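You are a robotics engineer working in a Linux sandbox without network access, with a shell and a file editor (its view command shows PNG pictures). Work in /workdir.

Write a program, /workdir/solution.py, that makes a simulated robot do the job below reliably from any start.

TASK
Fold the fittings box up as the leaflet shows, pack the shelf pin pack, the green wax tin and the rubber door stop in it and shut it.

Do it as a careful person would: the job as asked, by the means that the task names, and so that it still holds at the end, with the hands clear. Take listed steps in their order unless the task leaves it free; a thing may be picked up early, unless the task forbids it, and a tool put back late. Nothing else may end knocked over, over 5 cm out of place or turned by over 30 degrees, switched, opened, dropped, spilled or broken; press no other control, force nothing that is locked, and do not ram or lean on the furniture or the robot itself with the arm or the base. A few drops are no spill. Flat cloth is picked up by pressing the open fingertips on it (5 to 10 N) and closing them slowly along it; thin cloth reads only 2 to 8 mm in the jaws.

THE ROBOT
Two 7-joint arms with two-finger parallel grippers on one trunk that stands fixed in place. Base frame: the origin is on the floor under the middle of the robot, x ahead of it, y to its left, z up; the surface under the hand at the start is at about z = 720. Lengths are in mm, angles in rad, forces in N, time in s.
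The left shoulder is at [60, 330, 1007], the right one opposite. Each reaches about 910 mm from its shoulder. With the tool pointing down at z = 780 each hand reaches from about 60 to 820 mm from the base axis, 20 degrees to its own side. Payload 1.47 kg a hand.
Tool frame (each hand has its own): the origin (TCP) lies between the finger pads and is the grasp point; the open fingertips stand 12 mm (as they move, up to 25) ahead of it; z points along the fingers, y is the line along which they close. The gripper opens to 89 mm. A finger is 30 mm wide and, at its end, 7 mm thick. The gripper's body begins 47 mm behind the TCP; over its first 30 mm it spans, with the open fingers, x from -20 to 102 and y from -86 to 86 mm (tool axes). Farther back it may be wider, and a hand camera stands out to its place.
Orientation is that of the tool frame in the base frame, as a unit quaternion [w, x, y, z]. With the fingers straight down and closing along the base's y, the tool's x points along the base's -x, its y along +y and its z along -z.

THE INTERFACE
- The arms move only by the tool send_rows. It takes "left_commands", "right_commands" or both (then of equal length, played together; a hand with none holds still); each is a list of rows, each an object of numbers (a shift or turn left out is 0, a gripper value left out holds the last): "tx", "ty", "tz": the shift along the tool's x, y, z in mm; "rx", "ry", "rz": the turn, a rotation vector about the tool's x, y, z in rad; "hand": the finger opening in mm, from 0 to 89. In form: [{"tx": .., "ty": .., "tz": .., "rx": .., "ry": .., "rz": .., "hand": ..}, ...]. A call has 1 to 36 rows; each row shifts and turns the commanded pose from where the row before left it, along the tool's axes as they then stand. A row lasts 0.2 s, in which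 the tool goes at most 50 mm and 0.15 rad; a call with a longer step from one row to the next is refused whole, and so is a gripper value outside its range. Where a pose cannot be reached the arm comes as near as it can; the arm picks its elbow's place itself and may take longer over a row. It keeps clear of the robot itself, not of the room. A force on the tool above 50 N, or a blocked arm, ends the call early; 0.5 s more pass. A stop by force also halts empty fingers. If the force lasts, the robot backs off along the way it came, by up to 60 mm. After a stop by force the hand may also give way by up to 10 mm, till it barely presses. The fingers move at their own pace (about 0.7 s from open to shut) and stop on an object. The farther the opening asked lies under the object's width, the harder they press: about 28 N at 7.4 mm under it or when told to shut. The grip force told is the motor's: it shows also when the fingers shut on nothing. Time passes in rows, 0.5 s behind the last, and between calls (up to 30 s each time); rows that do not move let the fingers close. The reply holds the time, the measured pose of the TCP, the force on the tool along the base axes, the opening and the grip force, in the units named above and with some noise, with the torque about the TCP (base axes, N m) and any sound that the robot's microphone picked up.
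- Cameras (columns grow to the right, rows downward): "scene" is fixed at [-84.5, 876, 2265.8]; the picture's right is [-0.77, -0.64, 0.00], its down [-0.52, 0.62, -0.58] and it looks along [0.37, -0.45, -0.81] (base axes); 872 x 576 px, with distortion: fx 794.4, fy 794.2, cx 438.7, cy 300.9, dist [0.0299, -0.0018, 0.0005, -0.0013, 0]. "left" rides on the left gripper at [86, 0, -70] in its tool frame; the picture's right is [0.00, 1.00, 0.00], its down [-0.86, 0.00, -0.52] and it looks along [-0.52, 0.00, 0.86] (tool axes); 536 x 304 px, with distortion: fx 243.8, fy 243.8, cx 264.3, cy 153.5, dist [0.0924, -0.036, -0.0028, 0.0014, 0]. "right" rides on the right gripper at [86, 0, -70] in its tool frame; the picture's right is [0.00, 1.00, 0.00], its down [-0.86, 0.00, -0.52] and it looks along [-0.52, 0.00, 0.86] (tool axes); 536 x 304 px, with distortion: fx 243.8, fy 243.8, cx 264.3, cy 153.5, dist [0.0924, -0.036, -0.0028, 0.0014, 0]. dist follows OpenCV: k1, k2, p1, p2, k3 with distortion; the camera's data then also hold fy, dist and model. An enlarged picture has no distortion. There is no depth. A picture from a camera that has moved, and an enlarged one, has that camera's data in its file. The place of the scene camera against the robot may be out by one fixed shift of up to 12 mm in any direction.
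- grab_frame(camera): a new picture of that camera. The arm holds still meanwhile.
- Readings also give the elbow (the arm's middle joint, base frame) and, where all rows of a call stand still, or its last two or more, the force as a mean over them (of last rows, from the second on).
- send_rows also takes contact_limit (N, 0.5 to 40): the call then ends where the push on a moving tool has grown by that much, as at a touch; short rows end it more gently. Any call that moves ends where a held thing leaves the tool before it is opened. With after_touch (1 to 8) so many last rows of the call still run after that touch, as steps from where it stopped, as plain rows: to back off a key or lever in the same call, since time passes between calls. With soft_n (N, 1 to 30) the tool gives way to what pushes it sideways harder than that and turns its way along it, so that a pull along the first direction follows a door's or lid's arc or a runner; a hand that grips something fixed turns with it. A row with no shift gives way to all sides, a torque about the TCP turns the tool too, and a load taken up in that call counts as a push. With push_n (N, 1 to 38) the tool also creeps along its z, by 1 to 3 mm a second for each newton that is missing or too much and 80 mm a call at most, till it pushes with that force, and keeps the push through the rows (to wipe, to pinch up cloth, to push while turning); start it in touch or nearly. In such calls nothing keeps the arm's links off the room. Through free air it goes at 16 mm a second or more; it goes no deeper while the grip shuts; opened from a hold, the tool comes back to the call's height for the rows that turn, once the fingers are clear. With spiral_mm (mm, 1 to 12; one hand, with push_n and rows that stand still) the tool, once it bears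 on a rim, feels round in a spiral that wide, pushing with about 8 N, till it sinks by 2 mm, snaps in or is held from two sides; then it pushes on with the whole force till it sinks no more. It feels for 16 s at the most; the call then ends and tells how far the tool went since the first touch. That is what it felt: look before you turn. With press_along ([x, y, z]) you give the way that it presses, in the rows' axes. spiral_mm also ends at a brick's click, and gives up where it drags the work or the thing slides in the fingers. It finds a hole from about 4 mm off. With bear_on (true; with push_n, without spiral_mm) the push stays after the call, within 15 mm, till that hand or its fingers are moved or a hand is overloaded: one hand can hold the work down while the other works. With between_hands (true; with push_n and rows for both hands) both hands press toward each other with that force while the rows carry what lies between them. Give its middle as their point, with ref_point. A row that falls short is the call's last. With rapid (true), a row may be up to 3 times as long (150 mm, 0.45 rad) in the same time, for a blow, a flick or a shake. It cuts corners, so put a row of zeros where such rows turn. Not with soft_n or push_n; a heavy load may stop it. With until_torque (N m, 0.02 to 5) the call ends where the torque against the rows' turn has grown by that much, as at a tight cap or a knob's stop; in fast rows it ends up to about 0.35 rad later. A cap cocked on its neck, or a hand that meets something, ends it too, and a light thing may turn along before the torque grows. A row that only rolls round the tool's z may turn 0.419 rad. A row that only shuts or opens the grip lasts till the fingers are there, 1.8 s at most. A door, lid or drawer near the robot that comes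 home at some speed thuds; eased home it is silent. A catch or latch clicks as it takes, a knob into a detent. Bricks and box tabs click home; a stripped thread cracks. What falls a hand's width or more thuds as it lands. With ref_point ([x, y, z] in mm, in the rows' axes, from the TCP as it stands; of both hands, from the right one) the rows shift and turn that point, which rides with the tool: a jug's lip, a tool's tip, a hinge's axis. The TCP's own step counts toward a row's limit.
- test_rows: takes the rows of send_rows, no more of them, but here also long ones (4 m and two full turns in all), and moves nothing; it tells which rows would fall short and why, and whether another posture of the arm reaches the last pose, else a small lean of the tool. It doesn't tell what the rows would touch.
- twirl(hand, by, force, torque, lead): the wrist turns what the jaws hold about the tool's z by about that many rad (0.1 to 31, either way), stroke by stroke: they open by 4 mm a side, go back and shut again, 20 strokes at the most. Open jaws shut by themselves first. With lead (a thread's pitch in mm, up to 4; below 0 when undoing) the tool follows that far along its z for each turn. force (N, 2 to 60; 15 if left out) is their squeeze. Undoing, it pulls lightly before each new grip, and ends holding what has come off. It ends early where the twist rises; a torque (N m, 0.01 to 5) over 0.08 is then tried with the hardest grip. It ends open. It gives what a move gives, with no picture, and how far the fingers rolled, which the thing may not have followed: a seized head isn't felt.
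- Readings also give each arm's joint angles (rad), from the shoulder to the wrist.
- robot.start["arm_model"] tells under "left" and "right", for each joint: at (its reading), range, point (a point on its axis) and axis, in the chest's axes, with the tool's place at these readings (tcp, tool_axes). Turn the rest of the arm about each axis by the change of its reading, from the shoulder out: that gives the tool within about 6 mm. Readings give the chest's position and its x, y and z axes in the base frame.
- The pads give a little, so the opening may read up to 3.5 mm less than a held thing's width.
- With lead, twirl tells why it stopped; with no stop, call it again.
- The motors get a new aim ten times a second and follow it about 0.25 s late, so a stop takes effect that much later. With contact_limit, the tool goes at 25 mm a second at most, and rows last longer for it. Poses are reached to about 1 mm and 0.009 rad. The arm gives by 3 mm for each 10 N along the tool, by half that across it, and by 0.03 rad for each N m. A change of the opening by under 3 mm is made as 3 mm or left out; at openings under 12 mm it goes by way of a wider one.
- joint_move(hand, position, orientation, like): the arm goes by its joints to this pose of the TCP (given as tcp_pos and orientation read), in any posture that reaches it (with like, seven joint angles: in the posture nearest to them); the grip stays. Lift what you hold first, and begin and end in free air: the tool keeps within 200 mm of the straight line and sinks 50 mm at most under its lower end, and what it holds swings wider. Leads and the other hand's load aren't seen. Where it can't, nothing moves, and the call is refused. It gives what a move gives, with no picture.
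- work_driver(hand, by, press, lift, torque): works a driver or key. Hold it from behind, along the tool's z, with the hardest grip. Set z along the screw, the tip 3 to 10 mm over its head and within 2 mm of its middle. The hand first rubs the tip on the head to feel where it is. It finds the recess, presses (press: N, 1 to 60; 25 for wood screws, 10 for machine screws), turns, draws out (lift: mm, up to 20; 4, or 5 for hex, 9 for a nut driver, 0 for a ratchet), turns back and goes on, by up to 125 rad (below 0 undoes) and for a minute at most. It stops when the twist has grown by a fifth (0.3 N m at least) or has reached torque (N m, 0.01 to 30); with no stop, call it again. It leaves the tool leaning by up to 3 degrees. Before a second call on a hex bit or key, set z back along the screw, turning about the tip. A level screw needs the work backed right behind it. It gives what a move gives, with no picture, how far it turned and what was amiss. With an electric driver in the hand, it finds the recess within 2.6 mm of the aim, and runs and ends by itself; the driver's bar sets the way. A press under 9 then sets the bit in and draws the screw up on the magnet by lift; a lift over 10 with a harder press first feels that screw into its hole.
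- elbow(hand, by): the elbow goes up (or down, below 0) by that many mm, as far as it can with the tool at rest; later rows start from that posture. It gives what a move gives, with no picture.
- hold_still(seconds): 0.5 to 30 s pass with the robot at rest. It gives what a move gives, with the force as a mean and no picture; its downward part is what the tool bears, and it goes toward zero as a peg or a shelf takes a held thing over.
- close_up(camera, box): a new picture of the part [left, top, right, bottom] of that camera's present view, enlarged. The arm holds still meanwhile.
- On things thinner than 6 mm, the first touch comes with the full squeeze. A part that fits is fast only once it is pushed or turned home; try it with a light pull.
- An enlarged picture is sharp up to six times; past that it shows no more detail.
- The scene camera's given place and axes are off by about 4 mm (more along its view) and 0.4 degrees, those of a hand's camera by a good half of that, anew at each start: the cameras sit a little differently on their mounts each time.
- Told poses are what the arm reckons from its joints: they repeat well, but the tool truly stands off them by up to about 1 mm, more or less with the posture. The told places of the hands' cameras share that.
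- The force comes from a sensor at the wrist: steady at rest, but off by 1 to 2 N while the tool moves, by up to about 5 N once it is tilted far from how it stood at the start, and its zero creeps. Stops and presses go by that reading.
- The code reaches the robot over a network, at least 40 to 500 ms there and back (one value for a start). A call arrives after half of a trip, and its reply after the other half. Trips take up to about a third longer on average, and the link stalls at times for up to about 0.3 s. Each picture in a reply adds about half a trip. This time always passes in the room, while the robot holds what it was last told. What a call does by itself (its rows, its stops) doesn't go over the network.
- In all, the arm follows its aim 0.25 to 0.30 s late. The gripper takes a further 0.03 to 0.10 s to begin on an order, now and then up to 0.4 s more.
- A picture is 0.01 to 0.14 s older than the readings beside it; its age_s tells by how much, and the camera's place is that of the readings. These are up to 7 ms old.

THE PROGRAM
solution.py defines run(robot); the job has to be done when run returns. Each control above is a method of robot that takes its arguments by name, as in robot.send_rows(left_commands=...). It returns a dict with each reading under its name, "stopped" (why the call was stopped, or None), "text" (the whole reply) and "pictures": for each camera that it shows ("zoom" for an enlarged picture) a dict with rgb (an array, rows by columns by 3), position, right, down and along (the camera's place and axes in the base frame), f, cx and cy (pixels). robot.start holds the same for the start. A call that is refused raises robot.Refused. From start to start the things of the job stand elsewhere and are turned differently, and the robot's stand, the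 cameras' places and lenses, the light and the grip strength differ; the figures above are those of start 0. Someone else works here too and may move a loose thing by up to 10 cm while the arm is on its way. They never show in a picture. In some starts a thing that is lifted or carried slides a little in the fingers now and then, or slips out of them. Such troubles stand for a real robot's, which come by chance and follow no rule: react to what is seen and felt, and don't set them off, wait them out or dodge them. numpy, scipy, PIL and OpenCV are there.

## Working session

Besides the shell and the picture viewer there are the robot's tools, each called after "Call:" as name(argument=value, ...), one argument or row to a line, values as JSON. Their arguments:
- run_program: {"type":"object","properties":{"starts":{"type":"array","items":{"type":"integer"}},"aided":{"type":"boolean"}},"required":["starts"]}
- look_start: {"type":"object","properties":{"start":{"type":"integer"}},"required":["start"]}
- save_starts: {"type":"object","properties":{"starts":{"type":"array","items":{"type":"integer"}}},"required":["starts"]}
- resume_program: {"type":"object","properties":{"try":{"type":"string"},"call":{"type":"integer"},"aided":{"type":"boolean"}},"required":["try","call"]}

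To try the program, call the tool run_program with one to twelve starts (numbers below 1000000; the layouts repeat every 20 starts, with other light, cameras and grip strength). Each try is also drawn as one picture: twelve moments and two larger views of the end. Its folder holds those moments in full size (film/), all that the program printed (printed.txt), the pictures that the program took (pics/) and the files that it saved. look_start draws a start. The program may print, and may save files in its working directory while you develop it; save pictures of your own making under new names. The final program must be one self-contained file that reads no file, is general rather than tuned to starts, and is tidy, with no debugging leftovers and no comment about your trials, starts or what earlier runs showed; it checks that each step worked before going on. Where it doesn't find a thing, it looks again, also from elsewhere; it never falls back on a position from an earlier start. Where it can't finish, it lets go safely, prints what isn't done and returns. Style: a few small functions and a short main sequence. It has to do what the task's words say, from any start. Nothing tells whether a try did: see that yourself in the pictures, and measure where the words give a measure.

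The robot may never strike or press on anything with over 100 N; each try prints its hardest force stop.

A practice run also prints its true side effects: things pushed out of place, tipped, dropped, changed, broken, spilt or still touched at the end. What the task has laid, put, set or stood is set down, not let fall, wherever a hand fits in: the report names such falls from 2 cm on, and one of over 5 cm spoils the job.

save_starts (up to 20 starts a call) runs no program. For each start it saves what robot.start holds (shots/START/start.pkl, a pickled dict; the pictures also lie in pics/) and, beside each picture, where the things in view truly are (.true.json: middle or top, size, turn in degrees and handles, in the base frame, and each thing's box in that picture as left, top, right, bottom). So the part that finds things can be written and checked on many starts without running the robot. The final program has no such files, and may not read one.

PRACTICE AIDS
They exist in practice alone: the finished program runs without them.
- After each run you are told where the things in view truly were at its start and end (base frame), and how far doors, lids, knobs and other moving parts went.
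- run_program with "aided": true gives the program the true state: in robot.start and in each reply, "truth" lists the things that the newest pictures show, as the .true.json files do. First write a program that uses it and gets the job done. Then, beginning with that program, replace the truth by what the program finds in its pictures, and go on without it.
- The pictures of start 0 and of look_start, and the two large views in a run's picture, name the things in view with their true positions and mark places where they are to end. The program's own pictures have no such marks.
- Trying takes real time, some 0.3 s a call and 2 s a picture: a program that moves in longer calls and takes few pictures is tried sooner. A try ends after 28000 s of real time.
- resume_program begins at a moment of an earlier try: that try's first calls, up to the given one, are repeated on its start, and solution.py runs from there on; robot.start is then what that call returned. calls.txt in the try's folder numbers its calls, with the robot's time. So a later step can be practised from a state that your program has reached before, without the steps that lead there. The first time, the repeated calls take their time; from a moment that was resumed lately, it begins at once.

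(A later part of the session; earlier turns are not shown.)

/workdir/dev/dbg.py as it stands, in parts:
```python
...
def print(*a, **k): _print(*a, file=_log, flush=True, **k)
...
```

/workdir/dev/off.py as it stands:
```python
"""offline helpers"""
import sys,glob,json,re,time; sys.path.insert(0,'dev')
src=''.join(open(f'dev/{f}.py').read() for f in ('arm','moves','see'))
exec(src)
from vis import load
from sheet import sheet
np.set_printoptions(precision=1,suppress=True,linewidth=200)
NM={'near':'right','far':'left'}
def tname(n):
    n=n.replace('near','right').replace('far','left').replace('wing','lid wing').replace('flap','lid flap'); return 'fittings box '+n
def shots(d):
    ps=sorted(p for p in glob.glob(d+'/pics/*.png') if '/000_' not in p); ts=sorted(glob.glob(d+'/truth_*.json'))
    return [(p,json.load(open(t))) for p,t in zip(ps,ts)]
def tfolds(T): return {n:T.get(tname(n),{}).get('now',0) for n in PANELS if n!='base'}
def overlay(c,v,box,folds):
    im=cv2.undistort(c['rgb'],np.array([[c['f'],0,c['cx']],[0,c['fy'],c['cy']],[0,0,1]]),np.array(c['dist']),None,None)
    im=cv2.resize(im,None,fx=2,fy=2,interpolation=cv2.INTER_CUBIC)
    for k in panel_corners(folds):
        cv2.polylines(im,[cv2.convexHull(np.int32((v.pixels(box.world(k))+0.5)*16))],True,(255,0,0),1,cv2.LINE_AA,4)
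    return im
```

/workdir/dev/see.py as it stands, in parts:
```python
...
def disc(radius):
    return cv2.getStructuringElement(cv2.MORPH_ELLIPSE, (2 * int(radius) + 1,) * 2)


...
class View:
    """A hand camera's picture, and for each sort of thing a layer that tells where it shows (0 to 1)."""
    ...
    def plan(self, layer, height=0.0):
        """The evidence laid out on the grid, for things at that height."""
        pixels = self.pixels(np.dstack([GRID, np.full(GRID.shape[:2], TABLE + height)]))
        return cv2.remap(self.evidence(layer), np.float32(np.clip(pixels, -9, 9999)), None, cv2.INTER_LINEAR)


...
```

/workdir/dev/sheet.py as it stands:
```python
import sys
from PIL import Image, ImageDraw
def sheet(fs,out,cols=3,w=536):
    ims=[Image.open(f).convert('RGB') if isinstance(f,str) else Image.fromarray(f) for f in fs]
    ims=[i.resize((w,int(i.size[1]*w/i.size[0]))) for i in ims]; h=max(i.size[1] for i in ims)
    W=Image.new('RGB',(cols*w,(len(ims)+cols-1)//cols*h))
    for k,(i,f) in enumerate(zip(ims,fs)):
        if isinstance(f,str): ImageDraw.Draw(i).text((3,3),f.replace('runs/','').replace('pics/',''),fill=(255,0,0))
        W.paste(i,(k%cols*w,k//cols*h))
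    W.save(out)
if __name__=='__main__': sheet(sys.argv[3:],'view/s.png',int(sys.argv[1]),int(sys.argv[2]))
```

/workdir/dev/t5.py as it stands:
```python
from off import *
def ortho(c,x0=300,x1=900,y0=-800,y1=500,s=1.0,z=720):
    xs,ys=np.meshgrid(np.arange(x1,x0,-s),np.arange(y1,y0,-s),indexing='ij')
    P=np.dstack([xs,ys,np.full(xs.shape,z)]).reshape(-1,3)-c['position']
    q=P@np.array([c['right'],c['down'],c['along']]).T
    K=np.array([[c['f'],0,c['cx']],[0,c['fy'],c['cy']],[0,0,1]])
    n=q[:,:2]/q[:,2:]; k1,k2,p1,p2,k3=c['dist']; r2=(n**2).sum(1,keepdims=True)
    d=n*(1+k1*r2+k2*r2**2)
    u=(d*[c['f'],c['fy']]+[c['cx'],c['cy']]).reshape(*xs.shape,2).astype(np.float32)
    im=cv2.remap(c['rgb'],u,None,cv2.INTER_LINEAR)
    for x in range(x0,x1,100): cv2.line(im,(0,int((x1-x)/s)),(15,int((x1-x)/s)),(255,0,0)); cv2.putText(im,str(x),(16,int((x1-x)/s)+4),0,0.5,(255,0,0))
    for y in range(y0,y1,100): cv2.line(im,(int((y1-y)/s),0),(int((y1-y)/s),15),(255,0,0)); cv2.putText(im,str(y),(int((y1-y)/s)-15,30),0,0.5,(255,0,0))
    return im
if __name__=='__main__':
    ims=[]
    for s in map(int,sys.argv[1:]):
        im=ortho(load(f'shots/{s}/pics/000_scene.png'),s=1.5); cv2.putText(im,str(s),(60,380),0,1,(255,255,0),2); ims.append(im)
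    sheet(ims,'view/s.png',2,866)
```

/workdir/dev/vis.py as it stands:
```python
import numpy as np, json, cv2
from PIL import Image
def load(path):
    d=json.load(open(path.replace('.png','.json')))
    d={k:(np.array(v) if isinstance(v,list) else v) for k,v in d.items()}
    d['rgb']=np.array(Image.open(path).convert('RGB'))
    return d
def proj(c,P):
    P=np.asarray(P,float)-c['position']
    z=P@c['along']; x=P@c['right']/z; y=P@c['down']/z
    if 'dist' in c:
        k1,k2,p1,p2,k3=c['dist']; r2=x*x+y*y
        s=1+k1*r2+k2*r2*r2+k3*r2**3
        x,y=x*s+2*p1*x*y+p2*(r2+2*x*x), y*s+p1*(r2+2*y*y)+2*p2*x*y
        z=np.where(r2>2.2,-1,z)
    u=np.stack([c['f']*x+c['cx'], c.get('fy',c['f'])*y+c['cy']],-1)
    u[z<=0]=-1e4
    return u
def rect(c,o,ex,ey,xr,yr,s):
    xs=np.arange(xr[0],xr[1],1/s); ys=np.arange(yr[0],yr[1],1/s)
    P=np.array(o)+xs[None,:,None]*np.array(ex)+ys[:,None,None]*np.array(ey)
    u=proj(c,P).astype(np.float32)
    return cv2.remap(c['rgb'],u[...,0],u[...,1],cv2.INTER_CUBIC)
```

```bash
cd /workdir; for d in runs/074* runs/068*; do echo $d $(grep -h "fold_flat_panel:3[34][0-9]<" $d/log.txt | awk '{print}' | grep -A1 "fold_flat_panel:338\|fold_flat_panel:33[0-9]<action" | grep "fold_flat_panel:340" | sed 's/.*\([LR]([-0-9]*,[-0-9]*,[-0-9.]*) F([-0-9,]*)\) *$/\1/' | cut -c1-40 | tr '\n' ' '); done; echo; for d in runs/074*; do echo $d; grep -h "fold_flat_panel:35[56]" $d/log.txt | cut -c1-150 | head -8; done
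```

```text
runs/074_start12 R(160,18,0.0) F(0,1,2) R(-158,16,0.2) F(2,0,6) R(0,43,3.4) F(0,1,31) R(147,204,0.0) F(3,3,10) R(-145,204,0.1) F(0,-0,4) R(0,312,0.0) F(1,0,2)
runs/074_start15 R(160,21,-1.8) F(0,0,0) R(161,22,-1.5) F(0,0,-0) R(161,23,-1.7) F(0,0,-0) R(161,21,-2.1) F(-0,0,-0)
runs/074_start18 R(162,19,-0.3) F(1,1,4) R(-156,16,-0.2) F(2,1,4) R(3,43,3.2) F(0,0,28) R(148,205,-0.1) F(1,2,7) R(-145,204,-0.2) F(1,0,4) R(0,311,-0.4) F(2,0,4)
runs/074_start2 R(160,20,-0.1) F(4,1,9) R(160,19,0.2) F(2,2,8) R(-160,19,0.0) F(0,-0,4) R(1,46,3.8) F(-1,0,29) [331] fold_flat_panel:340<action:999 L(- R(148,205,0.0) F(2,1,8) R(-145,205,0.3) F(1,-0,4) R(-1,314,0.2) F(1,1,4)
runs/074_start6 R(162,21,0.1) F(1,-0,6) R(-157,19,0.2) F(2,1,4) R(3,45,3.5) F(-0,0,28) R(149,206,0.1) F(1,-0,7) R(-147,204,0.3) F(2,1,5) R(3,312,0.3) F(2,-0,6)
runs/074_start9 R(161,19,0.1) F(2,1,8) R(160,19,0.0) F(3,1,7) R(161,20,-0.1) F(4,2,9) R(160,20,0.1) F(3,0,8) R(-158,20,-0.1) F(2,0,4) R(-1,44,3.2) F(-1,1,30) R(148,203,0.0) F(2,0,8) R(-148,204,-0.2) F(2,1,4) R(2,312,-0.1) F(2,1,5)
runs/068_start2
runs/068_start7
runs/068_start8

runs/074_start12
[113] fold_flat_panel:355<action:952 L(-24,-56,3.7) F(-7,-1,29) R(140,19,30.1) F(13,3,5)  Rside=43 
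[114] fold_flat_panel:356<action:952 L(-24,-56,3.6) F(-1,-0,29) R(71,17,14.3) F(8,3,16)  Rback_ear=-74 Rfront_ear=-74 Rside=160 
[146] fold_flat_panel:355<action:952 L(28,-56,3.6) F(7,-1,30) R(-140,16,28.6) F(-14,2,6)  Lside=40 
[147] fold_flat_panel:356<action:952 L(28,-56,3.6) F(1,-0,29) R(-78,14,19.9) F(-2,1,19)  Lback_ear=-27 Lfront_ear=-27 Lside=146 
[248] fold_flat_panel:355<action:977 L(-23,-164,30.6) F(1,-15,6) R(0,43,3.4) F(2,9,32)  inner_wall=17 wall_top=24 
[249] fold_flat_panel:356<action:977 L(-24,-141,44.7) F(3,-6,11) R(0,42,3.3) F(0,2,30)  inner_wall=59 wall_top=21 
[315] fold_flat_panel:355<action:999 L(-30,138,3.7) F(-5,-1,29) R(129,203,22.9) F(14,1,5)  Rlid_wing=40 
[316] fold_flat_panel:356<action:999 L(-29,139,3.5) F(-3,-0,29) R(76,202,7.6) F(-1,1,4)  Rlid_wing=169 box=(533,-20,722,181,0) 
runs/074_start15
[72] fold_flat_panel:355<action:952 L(-24,-53,3.5) F(-7,-1,28) R(150,19,21.7) F(20,4,10)  Rside=39 
[73] fold_flat_panel:356<action:952 L(-23,-54,3.4) F(-5,-1,28) R(85,18,12.4) F(14,1,29)  Rback_ear=-42 Rfront_ear=-42 Rside=151 box=(552,-160,721,186,
[105] fold_flat_panel:355<action:952 L(-24,-54,3.4) F(-4,-2,31) R(123,21,24.4) F(-0,-0,-0)   
[106] fold_flat_panel:356<action:952 L(-24,-54,3.4) F(-1,-1,29) R(67,20,13.9) F(27,3,38)  Rback_ear=-79 Rfront_ear=-79 Rside=162 
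[138] fold_flat_panel:355<action:952 L(-23,-54,3.5) F(-5,-1,30) R(123,22,24.8) F(0,0,-0)   
[139] fold_flat_panel:356<action:952 L(-22,-54,3.6) F(-2,1,27) R(67,21,13.9) F(24,2,34)  Rback_ear=-79 Rfront_ear=-79 Rside=162 
[172] fold_flat_panel:355<action:952 L(-24,-54,3.5) F(-5,-1,29) R(124,21,24.4) F(0,-0,-0)   
[173] fold_flat_panel:356<action:952 L(-24,-54,3.5) F(-1,2,27) R(69,20,13.6) F(26,2,37)  Rback_ear=-79 Rfront_ear=-79 Rside=162 
runs/074_start18
[107] fold_flat_panel:355<action:952 L(-23,-57,4.6) F(-6,-1,29) R(142,20,27.1) F(15,3,6)  Rside=38 
[108] fold_flat_panel:356<action:952 L(-23,-57,4.3) F(-3,-2,29) R(75,17,15.0) F(4,2,18)  Rback_ear=-59 Rfront_ear=-59 Rside=156 box=(549,-184,721,184,
[140] fold_flat_panel:355<action:952 L(27,-57,4.3) F(6,-2,30) R(-140,18,28.8) F(-14,2,6)  Lside=41 box=(545,-185,721,183,0) 
[141] fold_flat_panel:356<action:952 L(27,-57,4.4) F(1,-2,30) R(-76,15,20.0) F(-1,0,18)  Lback_ear=-28 Lfront_ear=-28 Lside=147 
[242] fold_flat_panel:355<action:977 L(-20,-163,33.7) F(1,-12,6) R(3,43,3.2) F(-0,7,29)  inner_wall=17 wall_top=28 
[243] fold_flat_panel:356<action:977 L(-21,-139,43.5) F(0,-5,6) R(3,43,2.8) F(0,1,30)  inner_wall=19 wall_top=62 
[317] fold_flat_panel:355<action:999 L(-29,138,4.7) F(-5,-1,30) R(129,205,23.1) F(14,1,5)  Rlid_wing=40 
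[318] fold_flat_panel:356<action:999 L(-28,138,4.7) F(-2,-0,29) R(76,202,7.3) F(-1,-1,4)  Rlid_wing=169 
runs/074_start2
[86] fold_flat_panel:355<action:952 L(-25,-55,3.2) F(-5,-1,30) R(142,19,26.3) F(15,3,5)  Rside=36 
[87] fold_flat_panel:356<action:952 L(-25,-55,3.1) F(-3,-1,28) R(77,17,7.7) F(0,0,0)  Rside=16 box=(546,-179,721,185,0) 
[117] fold_flat_panel:355<action:952 L(-25,-55,3.3) F(-7,-2,30) R(141,20,27.3) F(4,1,-1)  Rside=56 
[118] fold_flat_panel:356<action:952 L(-24,-55,3.1) F(-1,-2,30) R(78,19,16.6) F(7,2,21)  Rback_ear=-45 Rfront_ear=-45 Rside=152 
[152] fold_flat_panel:355<action:952 L(25,-55,3.2) F(7,-2,30) R(-139,18,29.3) F(-13,1,6)  Lside=41 
[153] fold_flat_panel:356<action:952 L(25,-55,2.9) F(0,-2,30) R(-76,16,20.8) F(-2,1,18)  Lback_ear=-26 Lfront_ear=-26 Lside=146 
[254] fold_flat_panel:355<action:977 L(-23,-167,29.2) F(1,-15,4) R(0,45,3.6) F(2,8,31)  front_wall=2 inner_wall=15 wall_top=20 
[255] fold_flat_panel:356<action:977 L(-25,-143,45.6) F(3,-9,14) R(1,45,3.6) F(1,2,30)  front_wall=-0 wall_top=57 
runs/074_start6
[105] fold_flat_panel:355<action:952 L(-23,-54,3.5) F(-6,-0,29) R(141,20,27.2) F(16,2,6)  Rside=38 box=(545,-171,721,180,0) 
[106] fold_flat_panel:356<action:952 L(-23,-55,3.5) F(-2,0,29) R(74,17,15.6) F(5,1,16)  Rback_ear=-61 Rfront_ear=-62 Rside=157 box=(548,-171,721,181,0
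[138] fold_flat_panel:355<action:952 L(29,-53,3.4) F(8,-1,31) R(-140,19,29.7) F(-14,2,6)  Lside=41 
[139] fold_flat_panel:356<action:952 L(28,-54,3.5) F(1,-1,30) R(-78,17,20.4) F(-1,2,19)  Lback_ear=-28 Lfront_ear=-28 Lside=147 box=(544,-171,721,179,
[243] fold_flat_panel:355<action:977 L(-21,-163,31.6) F(0,-13,6) R(3,45,3.4) F(1,7,30)  inner_wall=22 wall_top=22 
[244] fold_flat_panel:356<action:977 L(-21,-140,44.5) F(3,-6,10) R(3,45,3.4) F(0,2,29)  inner_wall=63 wall_top=18 
[314] fold_flat_panel:355<action:999 L(-29,140,3.4) F(-7,0,28) R(129,207,22.9) F(16,3,7)  Rlid_wing=40 
[315] fold_flat_panel:356<action:999 L(-28,141,3.4) F(-3,0,28) R(75,205,8.0) F(-1,-0,4)  Rlid_wing=169 box=(533,-19,722,181,0) 
runs/074_start9
[108] fold_flat_panel:355<action:952 L(-24,-56,4.3) F(-6,-1,29) R(141,19,28.0) F(16,4,7)  Rside=38 
[109] fold_flat_panel:356<action:952 L(-24,-55,4.1) F(-1,-1,29) R(72,20,7.3) F(0,-0,0)  Rside=15 box=(541,-179,721,183,0) 
[161] fold_flat_panel:355<action:952 L(-24,-56,4.0) F(-6,-3,30) R(141,18,26.4) F(3,-0,-2)  Rside=56 
[162] fold_flat_panel:356<action:952 L(-24,-56,3.9) F(-2,-2,28) R(77,18,15.8) F(8,2,21)  Rback_ear=-48 Rfront_ear=-48 Rside=153 
[194] fold_flat_panel:355<action:952 L(26,-56,4.0) F(6,1,29) R(-141,18,28.9) F(-14,2,5)  Lside=41 box=(542,-180,721,183,0) 
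[195] fold_flat_panel:356<action:952 L(26,-56,4.2) F(1,-2,31) R(-77,15,20.0) F(-2,1,19)  Lback_ear=-28 Lfront_ear=-28 Lside=147 
[296] fold_flat_panel:355<action:977 L(-25,-165,30.8) F(1,-14,5) R(0,43,3.1) F(1,8,31)  inner_wall=17 wall_top=24 
[297] fold_flat_panel:356<action:977 L(-25,-141,45.4) F(3,-7,11) R(0,44,3.1) F(-0,2,30)  inner_wall=57 wall_top=22 
```

```bash
cd /workdir && cat > dev/t6.py <<'E'
from off import *
def table_edge(view):
    top = cv2.morphologyEx(np.uint8(view.plan('table') > 0.5), cv2.MORPH_OPEN, disc(4))
    _, blobs, stats, _ = cv2.connectedComponentsWithStats(top)
    big = [i for i in range(1,len(stats)) if stats[i,4]>1500]
    return np.percentile(GRID[..., 0][np.isin(blobs,big)], 0.5), np.percentile(GRID[..., 0][top>0], 0.5), np.percentile(GRID[..., 0][top>0], 2), top
ims=[]
for d in sorted(glob.glob('runs/074*')+glob.glob('runs/068*')+glob.glob('runs/06[4-7]*')):
    S=shots(d)
    if not S: continue
    p,T=S[0]
    if 'right' not in p: continue
    c=load(p); v=View(c); e=table_edge(v)
    print(p, e[:3], c['position'].round())
    if '074' in d:
        im=cv2.resize(c['rgb'],None,fx=2,fy=2); ims+= [im, np.uint8(np.dstack([v.layers['card'],v.layers['table'],1-v.seen])*255)]
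sheet(ims,'view/s.png',4,440)
E
python3 dev/t6.py
```

```text
runs/064_start1/pics/007_right.png (np.float64(376.0), np.float64(376.0), np.float64(378.0)) [ 538. -220. 1150.]
runs/064_start12/pics/007_right.png (np.float64(374.0), np.float64(374.0), np.float64(376.0)) [ 540. -219. 1150.]
runs/064_start14/pics/007_right.png (np.float64(376.0), np.float64(376.0), np.float64(378.0)) [ 540. -218. 1150.]
runs/064_start17/pics/007_right.png (np.float64(372.0), np.float64(372.0), np.float64(376.0)) [ 539. -222. 1151.]
runs/064_start3/pics/007_right.png (np.float64(374.0), np.float64(374.0), np.float64(376.0)) [ 541. -220. 1150.]
runs/064_start4/pics/007_right.png (np.float64(370.0), np.float64(370.0), np.float64(372.0)) [ 540. -219. 1150.]
runs/064_start7/pics/007_right.png (np.float64(372.0), np.float64(372.0), np.float64(376.0)) [ 542. -219. 1149.]
runs/064_start8/pics/007_right.png (np.float64(374.0), np.float64(374.0), np.float64(376.0)) [ 538. -220. 1150.]
runs/068_start2/pics/007_right.png (np.float64(374.0), np.float64(374.0), np.float64(378.0)) [ 540. -222. 1151.]
runs/068_start7/pics/007_right.png (np.float64(372.0), np.float64(372.0), np.float64(376.0)) [ 541. -218. 1150.]
runs/068_start8/pics/007_right.png (np.float64(374.0), np.float64(374.0), np.float64(376.0)) [ 538. -220. 1150.]
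runs/074_start12/pics/007_right.png (np.float64(374.0), np.float64(374.0), np.float64(376.0)) [ 540. -218. 1149.]
runs/074_start15/pics/007_right.png (np.float64(428.0), np.float64(428.0), np.float64(430.0)) [ 540. -222. 1150.]
runs/074_start18/pics/007_right.png (np.float64(372.0), np.float64(372.0), np.float64(376.0)) [ 540. -218. 1150.]
runs/074_start2/pics/007_right.png (np.float64(374.0), np.float64(374.0), np.float64(378.0)) [ 541. -222. 1150.]
runs/074_start6/pics/007_right.png (np.float64(370.0), np.float64(370.0), np.float64(374.0)) [ 538. -221. 1151.]
runs/074_start9/pics/007_right.png (np.float64(372.0), np.float64(372.0), np.float64(376.0)) [ 540. -219. 1150.]
```

View /workdir/view/s.png

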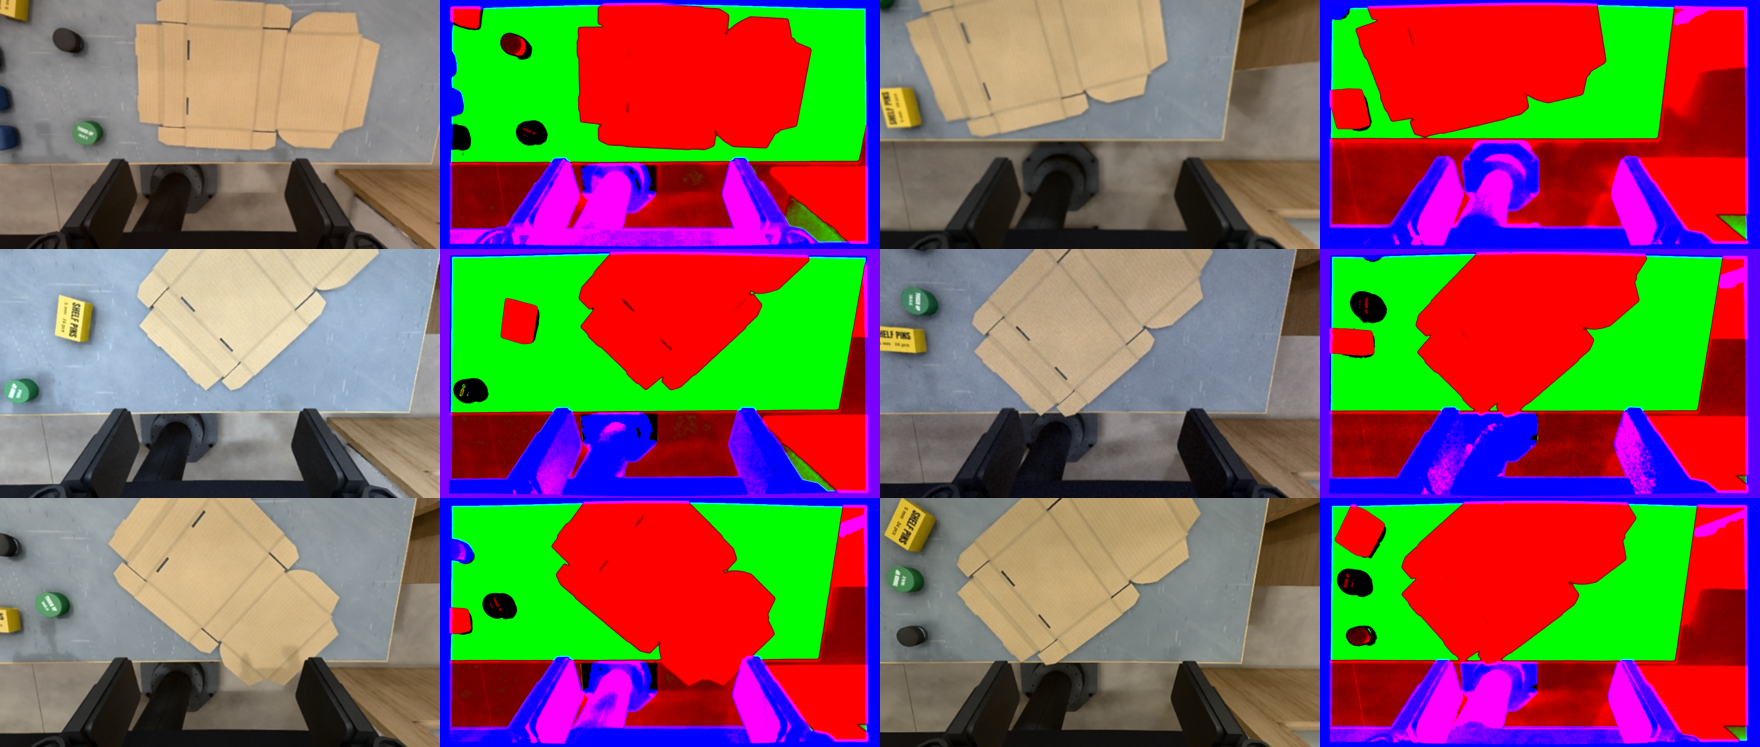

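```bash
cd /workdir && grep -l -i "leaflet" shots/*/pics/*.true.json | head -3; python3 - <<'E'
import json,glob
for f in glob.glob('shots/12/pics/*.true.json')+glob.glob('shots/0/pics/*.true.json'):
    d=json.load(open(f)); d=d if isinstance(d,list) else d.get('things',d)
    print(f,[t['name'] for t in d if 'fittings' not in t['name']])
E
python3 - <<'E'
import sys; sys.path.insert(0,'dev')
from sheet import sheet
import glob
sheet(['shots/12/pics/000_scene.png','shots/9/pics/000_scene.png','shots/2/pics/000_scene.png', 'shots/7/pics/000_scene.png'],'view/s.png',2,872)
E
```

```text
shots/12/pics/000_scene.true.json ['shelf pin pack', 'green wax tin', 'rubber door stop', 'watch cushion', 'watch cushion', 'watch cushion', 'short divider']
shots/12/pics/000_right.true.json ['shelf pin pack', 'green wax tin', 'rubber door stop', 'watch cushion', 'watch cushion', 'watch cushion', 'short divider']
shots/12/pics/000_left.true.json ['shelf pin pack', 'green wax tin', 'rubber door stop', 'watch cushion', 'watch cushion', 'watch cushion', 'short divider']
shots/0/pics/000_scene.true.json ['shelf pin pack', 'green wax tin', 'rubber door stop', 'short divider', 'watch cushion', 'watch cushion', 'short divider', 'short divider']
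shots/0/pics/000_right.true.json ['shelf pin pack', 'green wax tin', 'rubber door stop', 'short divider', 'watch cushion', 'watch cushion', 'short divider', 'short divider']
shots/0/pics/000_left.true.json ['shelf pin pack', 'green wax tin', 'rubber door stop', 'short divider', 'watch cushion', 'watch cushion', 'short divider', 'short divider']
```

View /workdir/view/s.png

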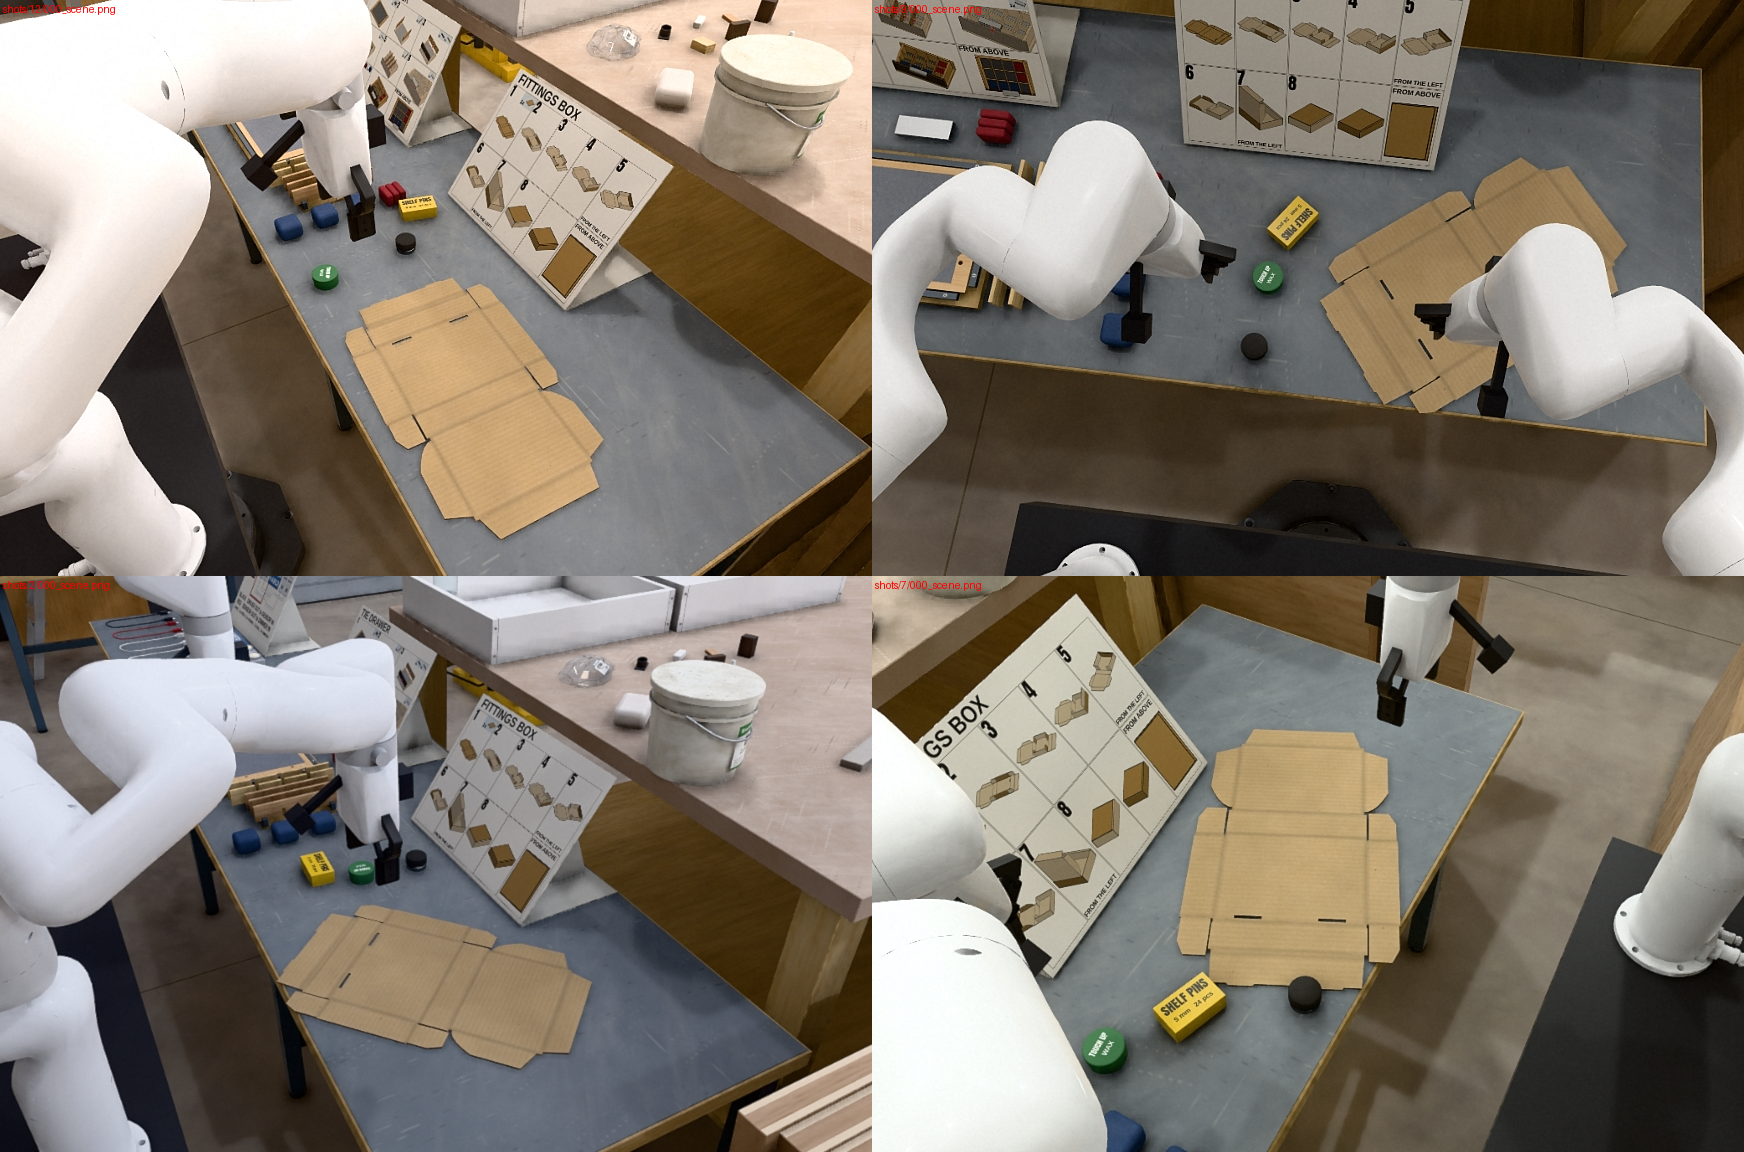

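```bash
cd /workdir && cat > dev/t7.py <<'E'
from t5 import *
ims=[]
for s in range(20):
    im=ortho(load(f'shots/{s}/pics/000_scene.png'),x0=600,x1=900,y0=-400,y1=200,s=1.4)
    for x in (700,750,800): cv2.line(im,(0,int((900-x)/1.4)),(430,int((900-x)/1.4)),(0,255,255) if x==750 else (255,0,255))
    cv2.putText(im,str(s),(60,200),0,1,(255,255,0),2); ims.append(im)
sheet(ims,'view/s.png',4,429)
E
python3 dev/t7.py
```

```text
(no output)
```

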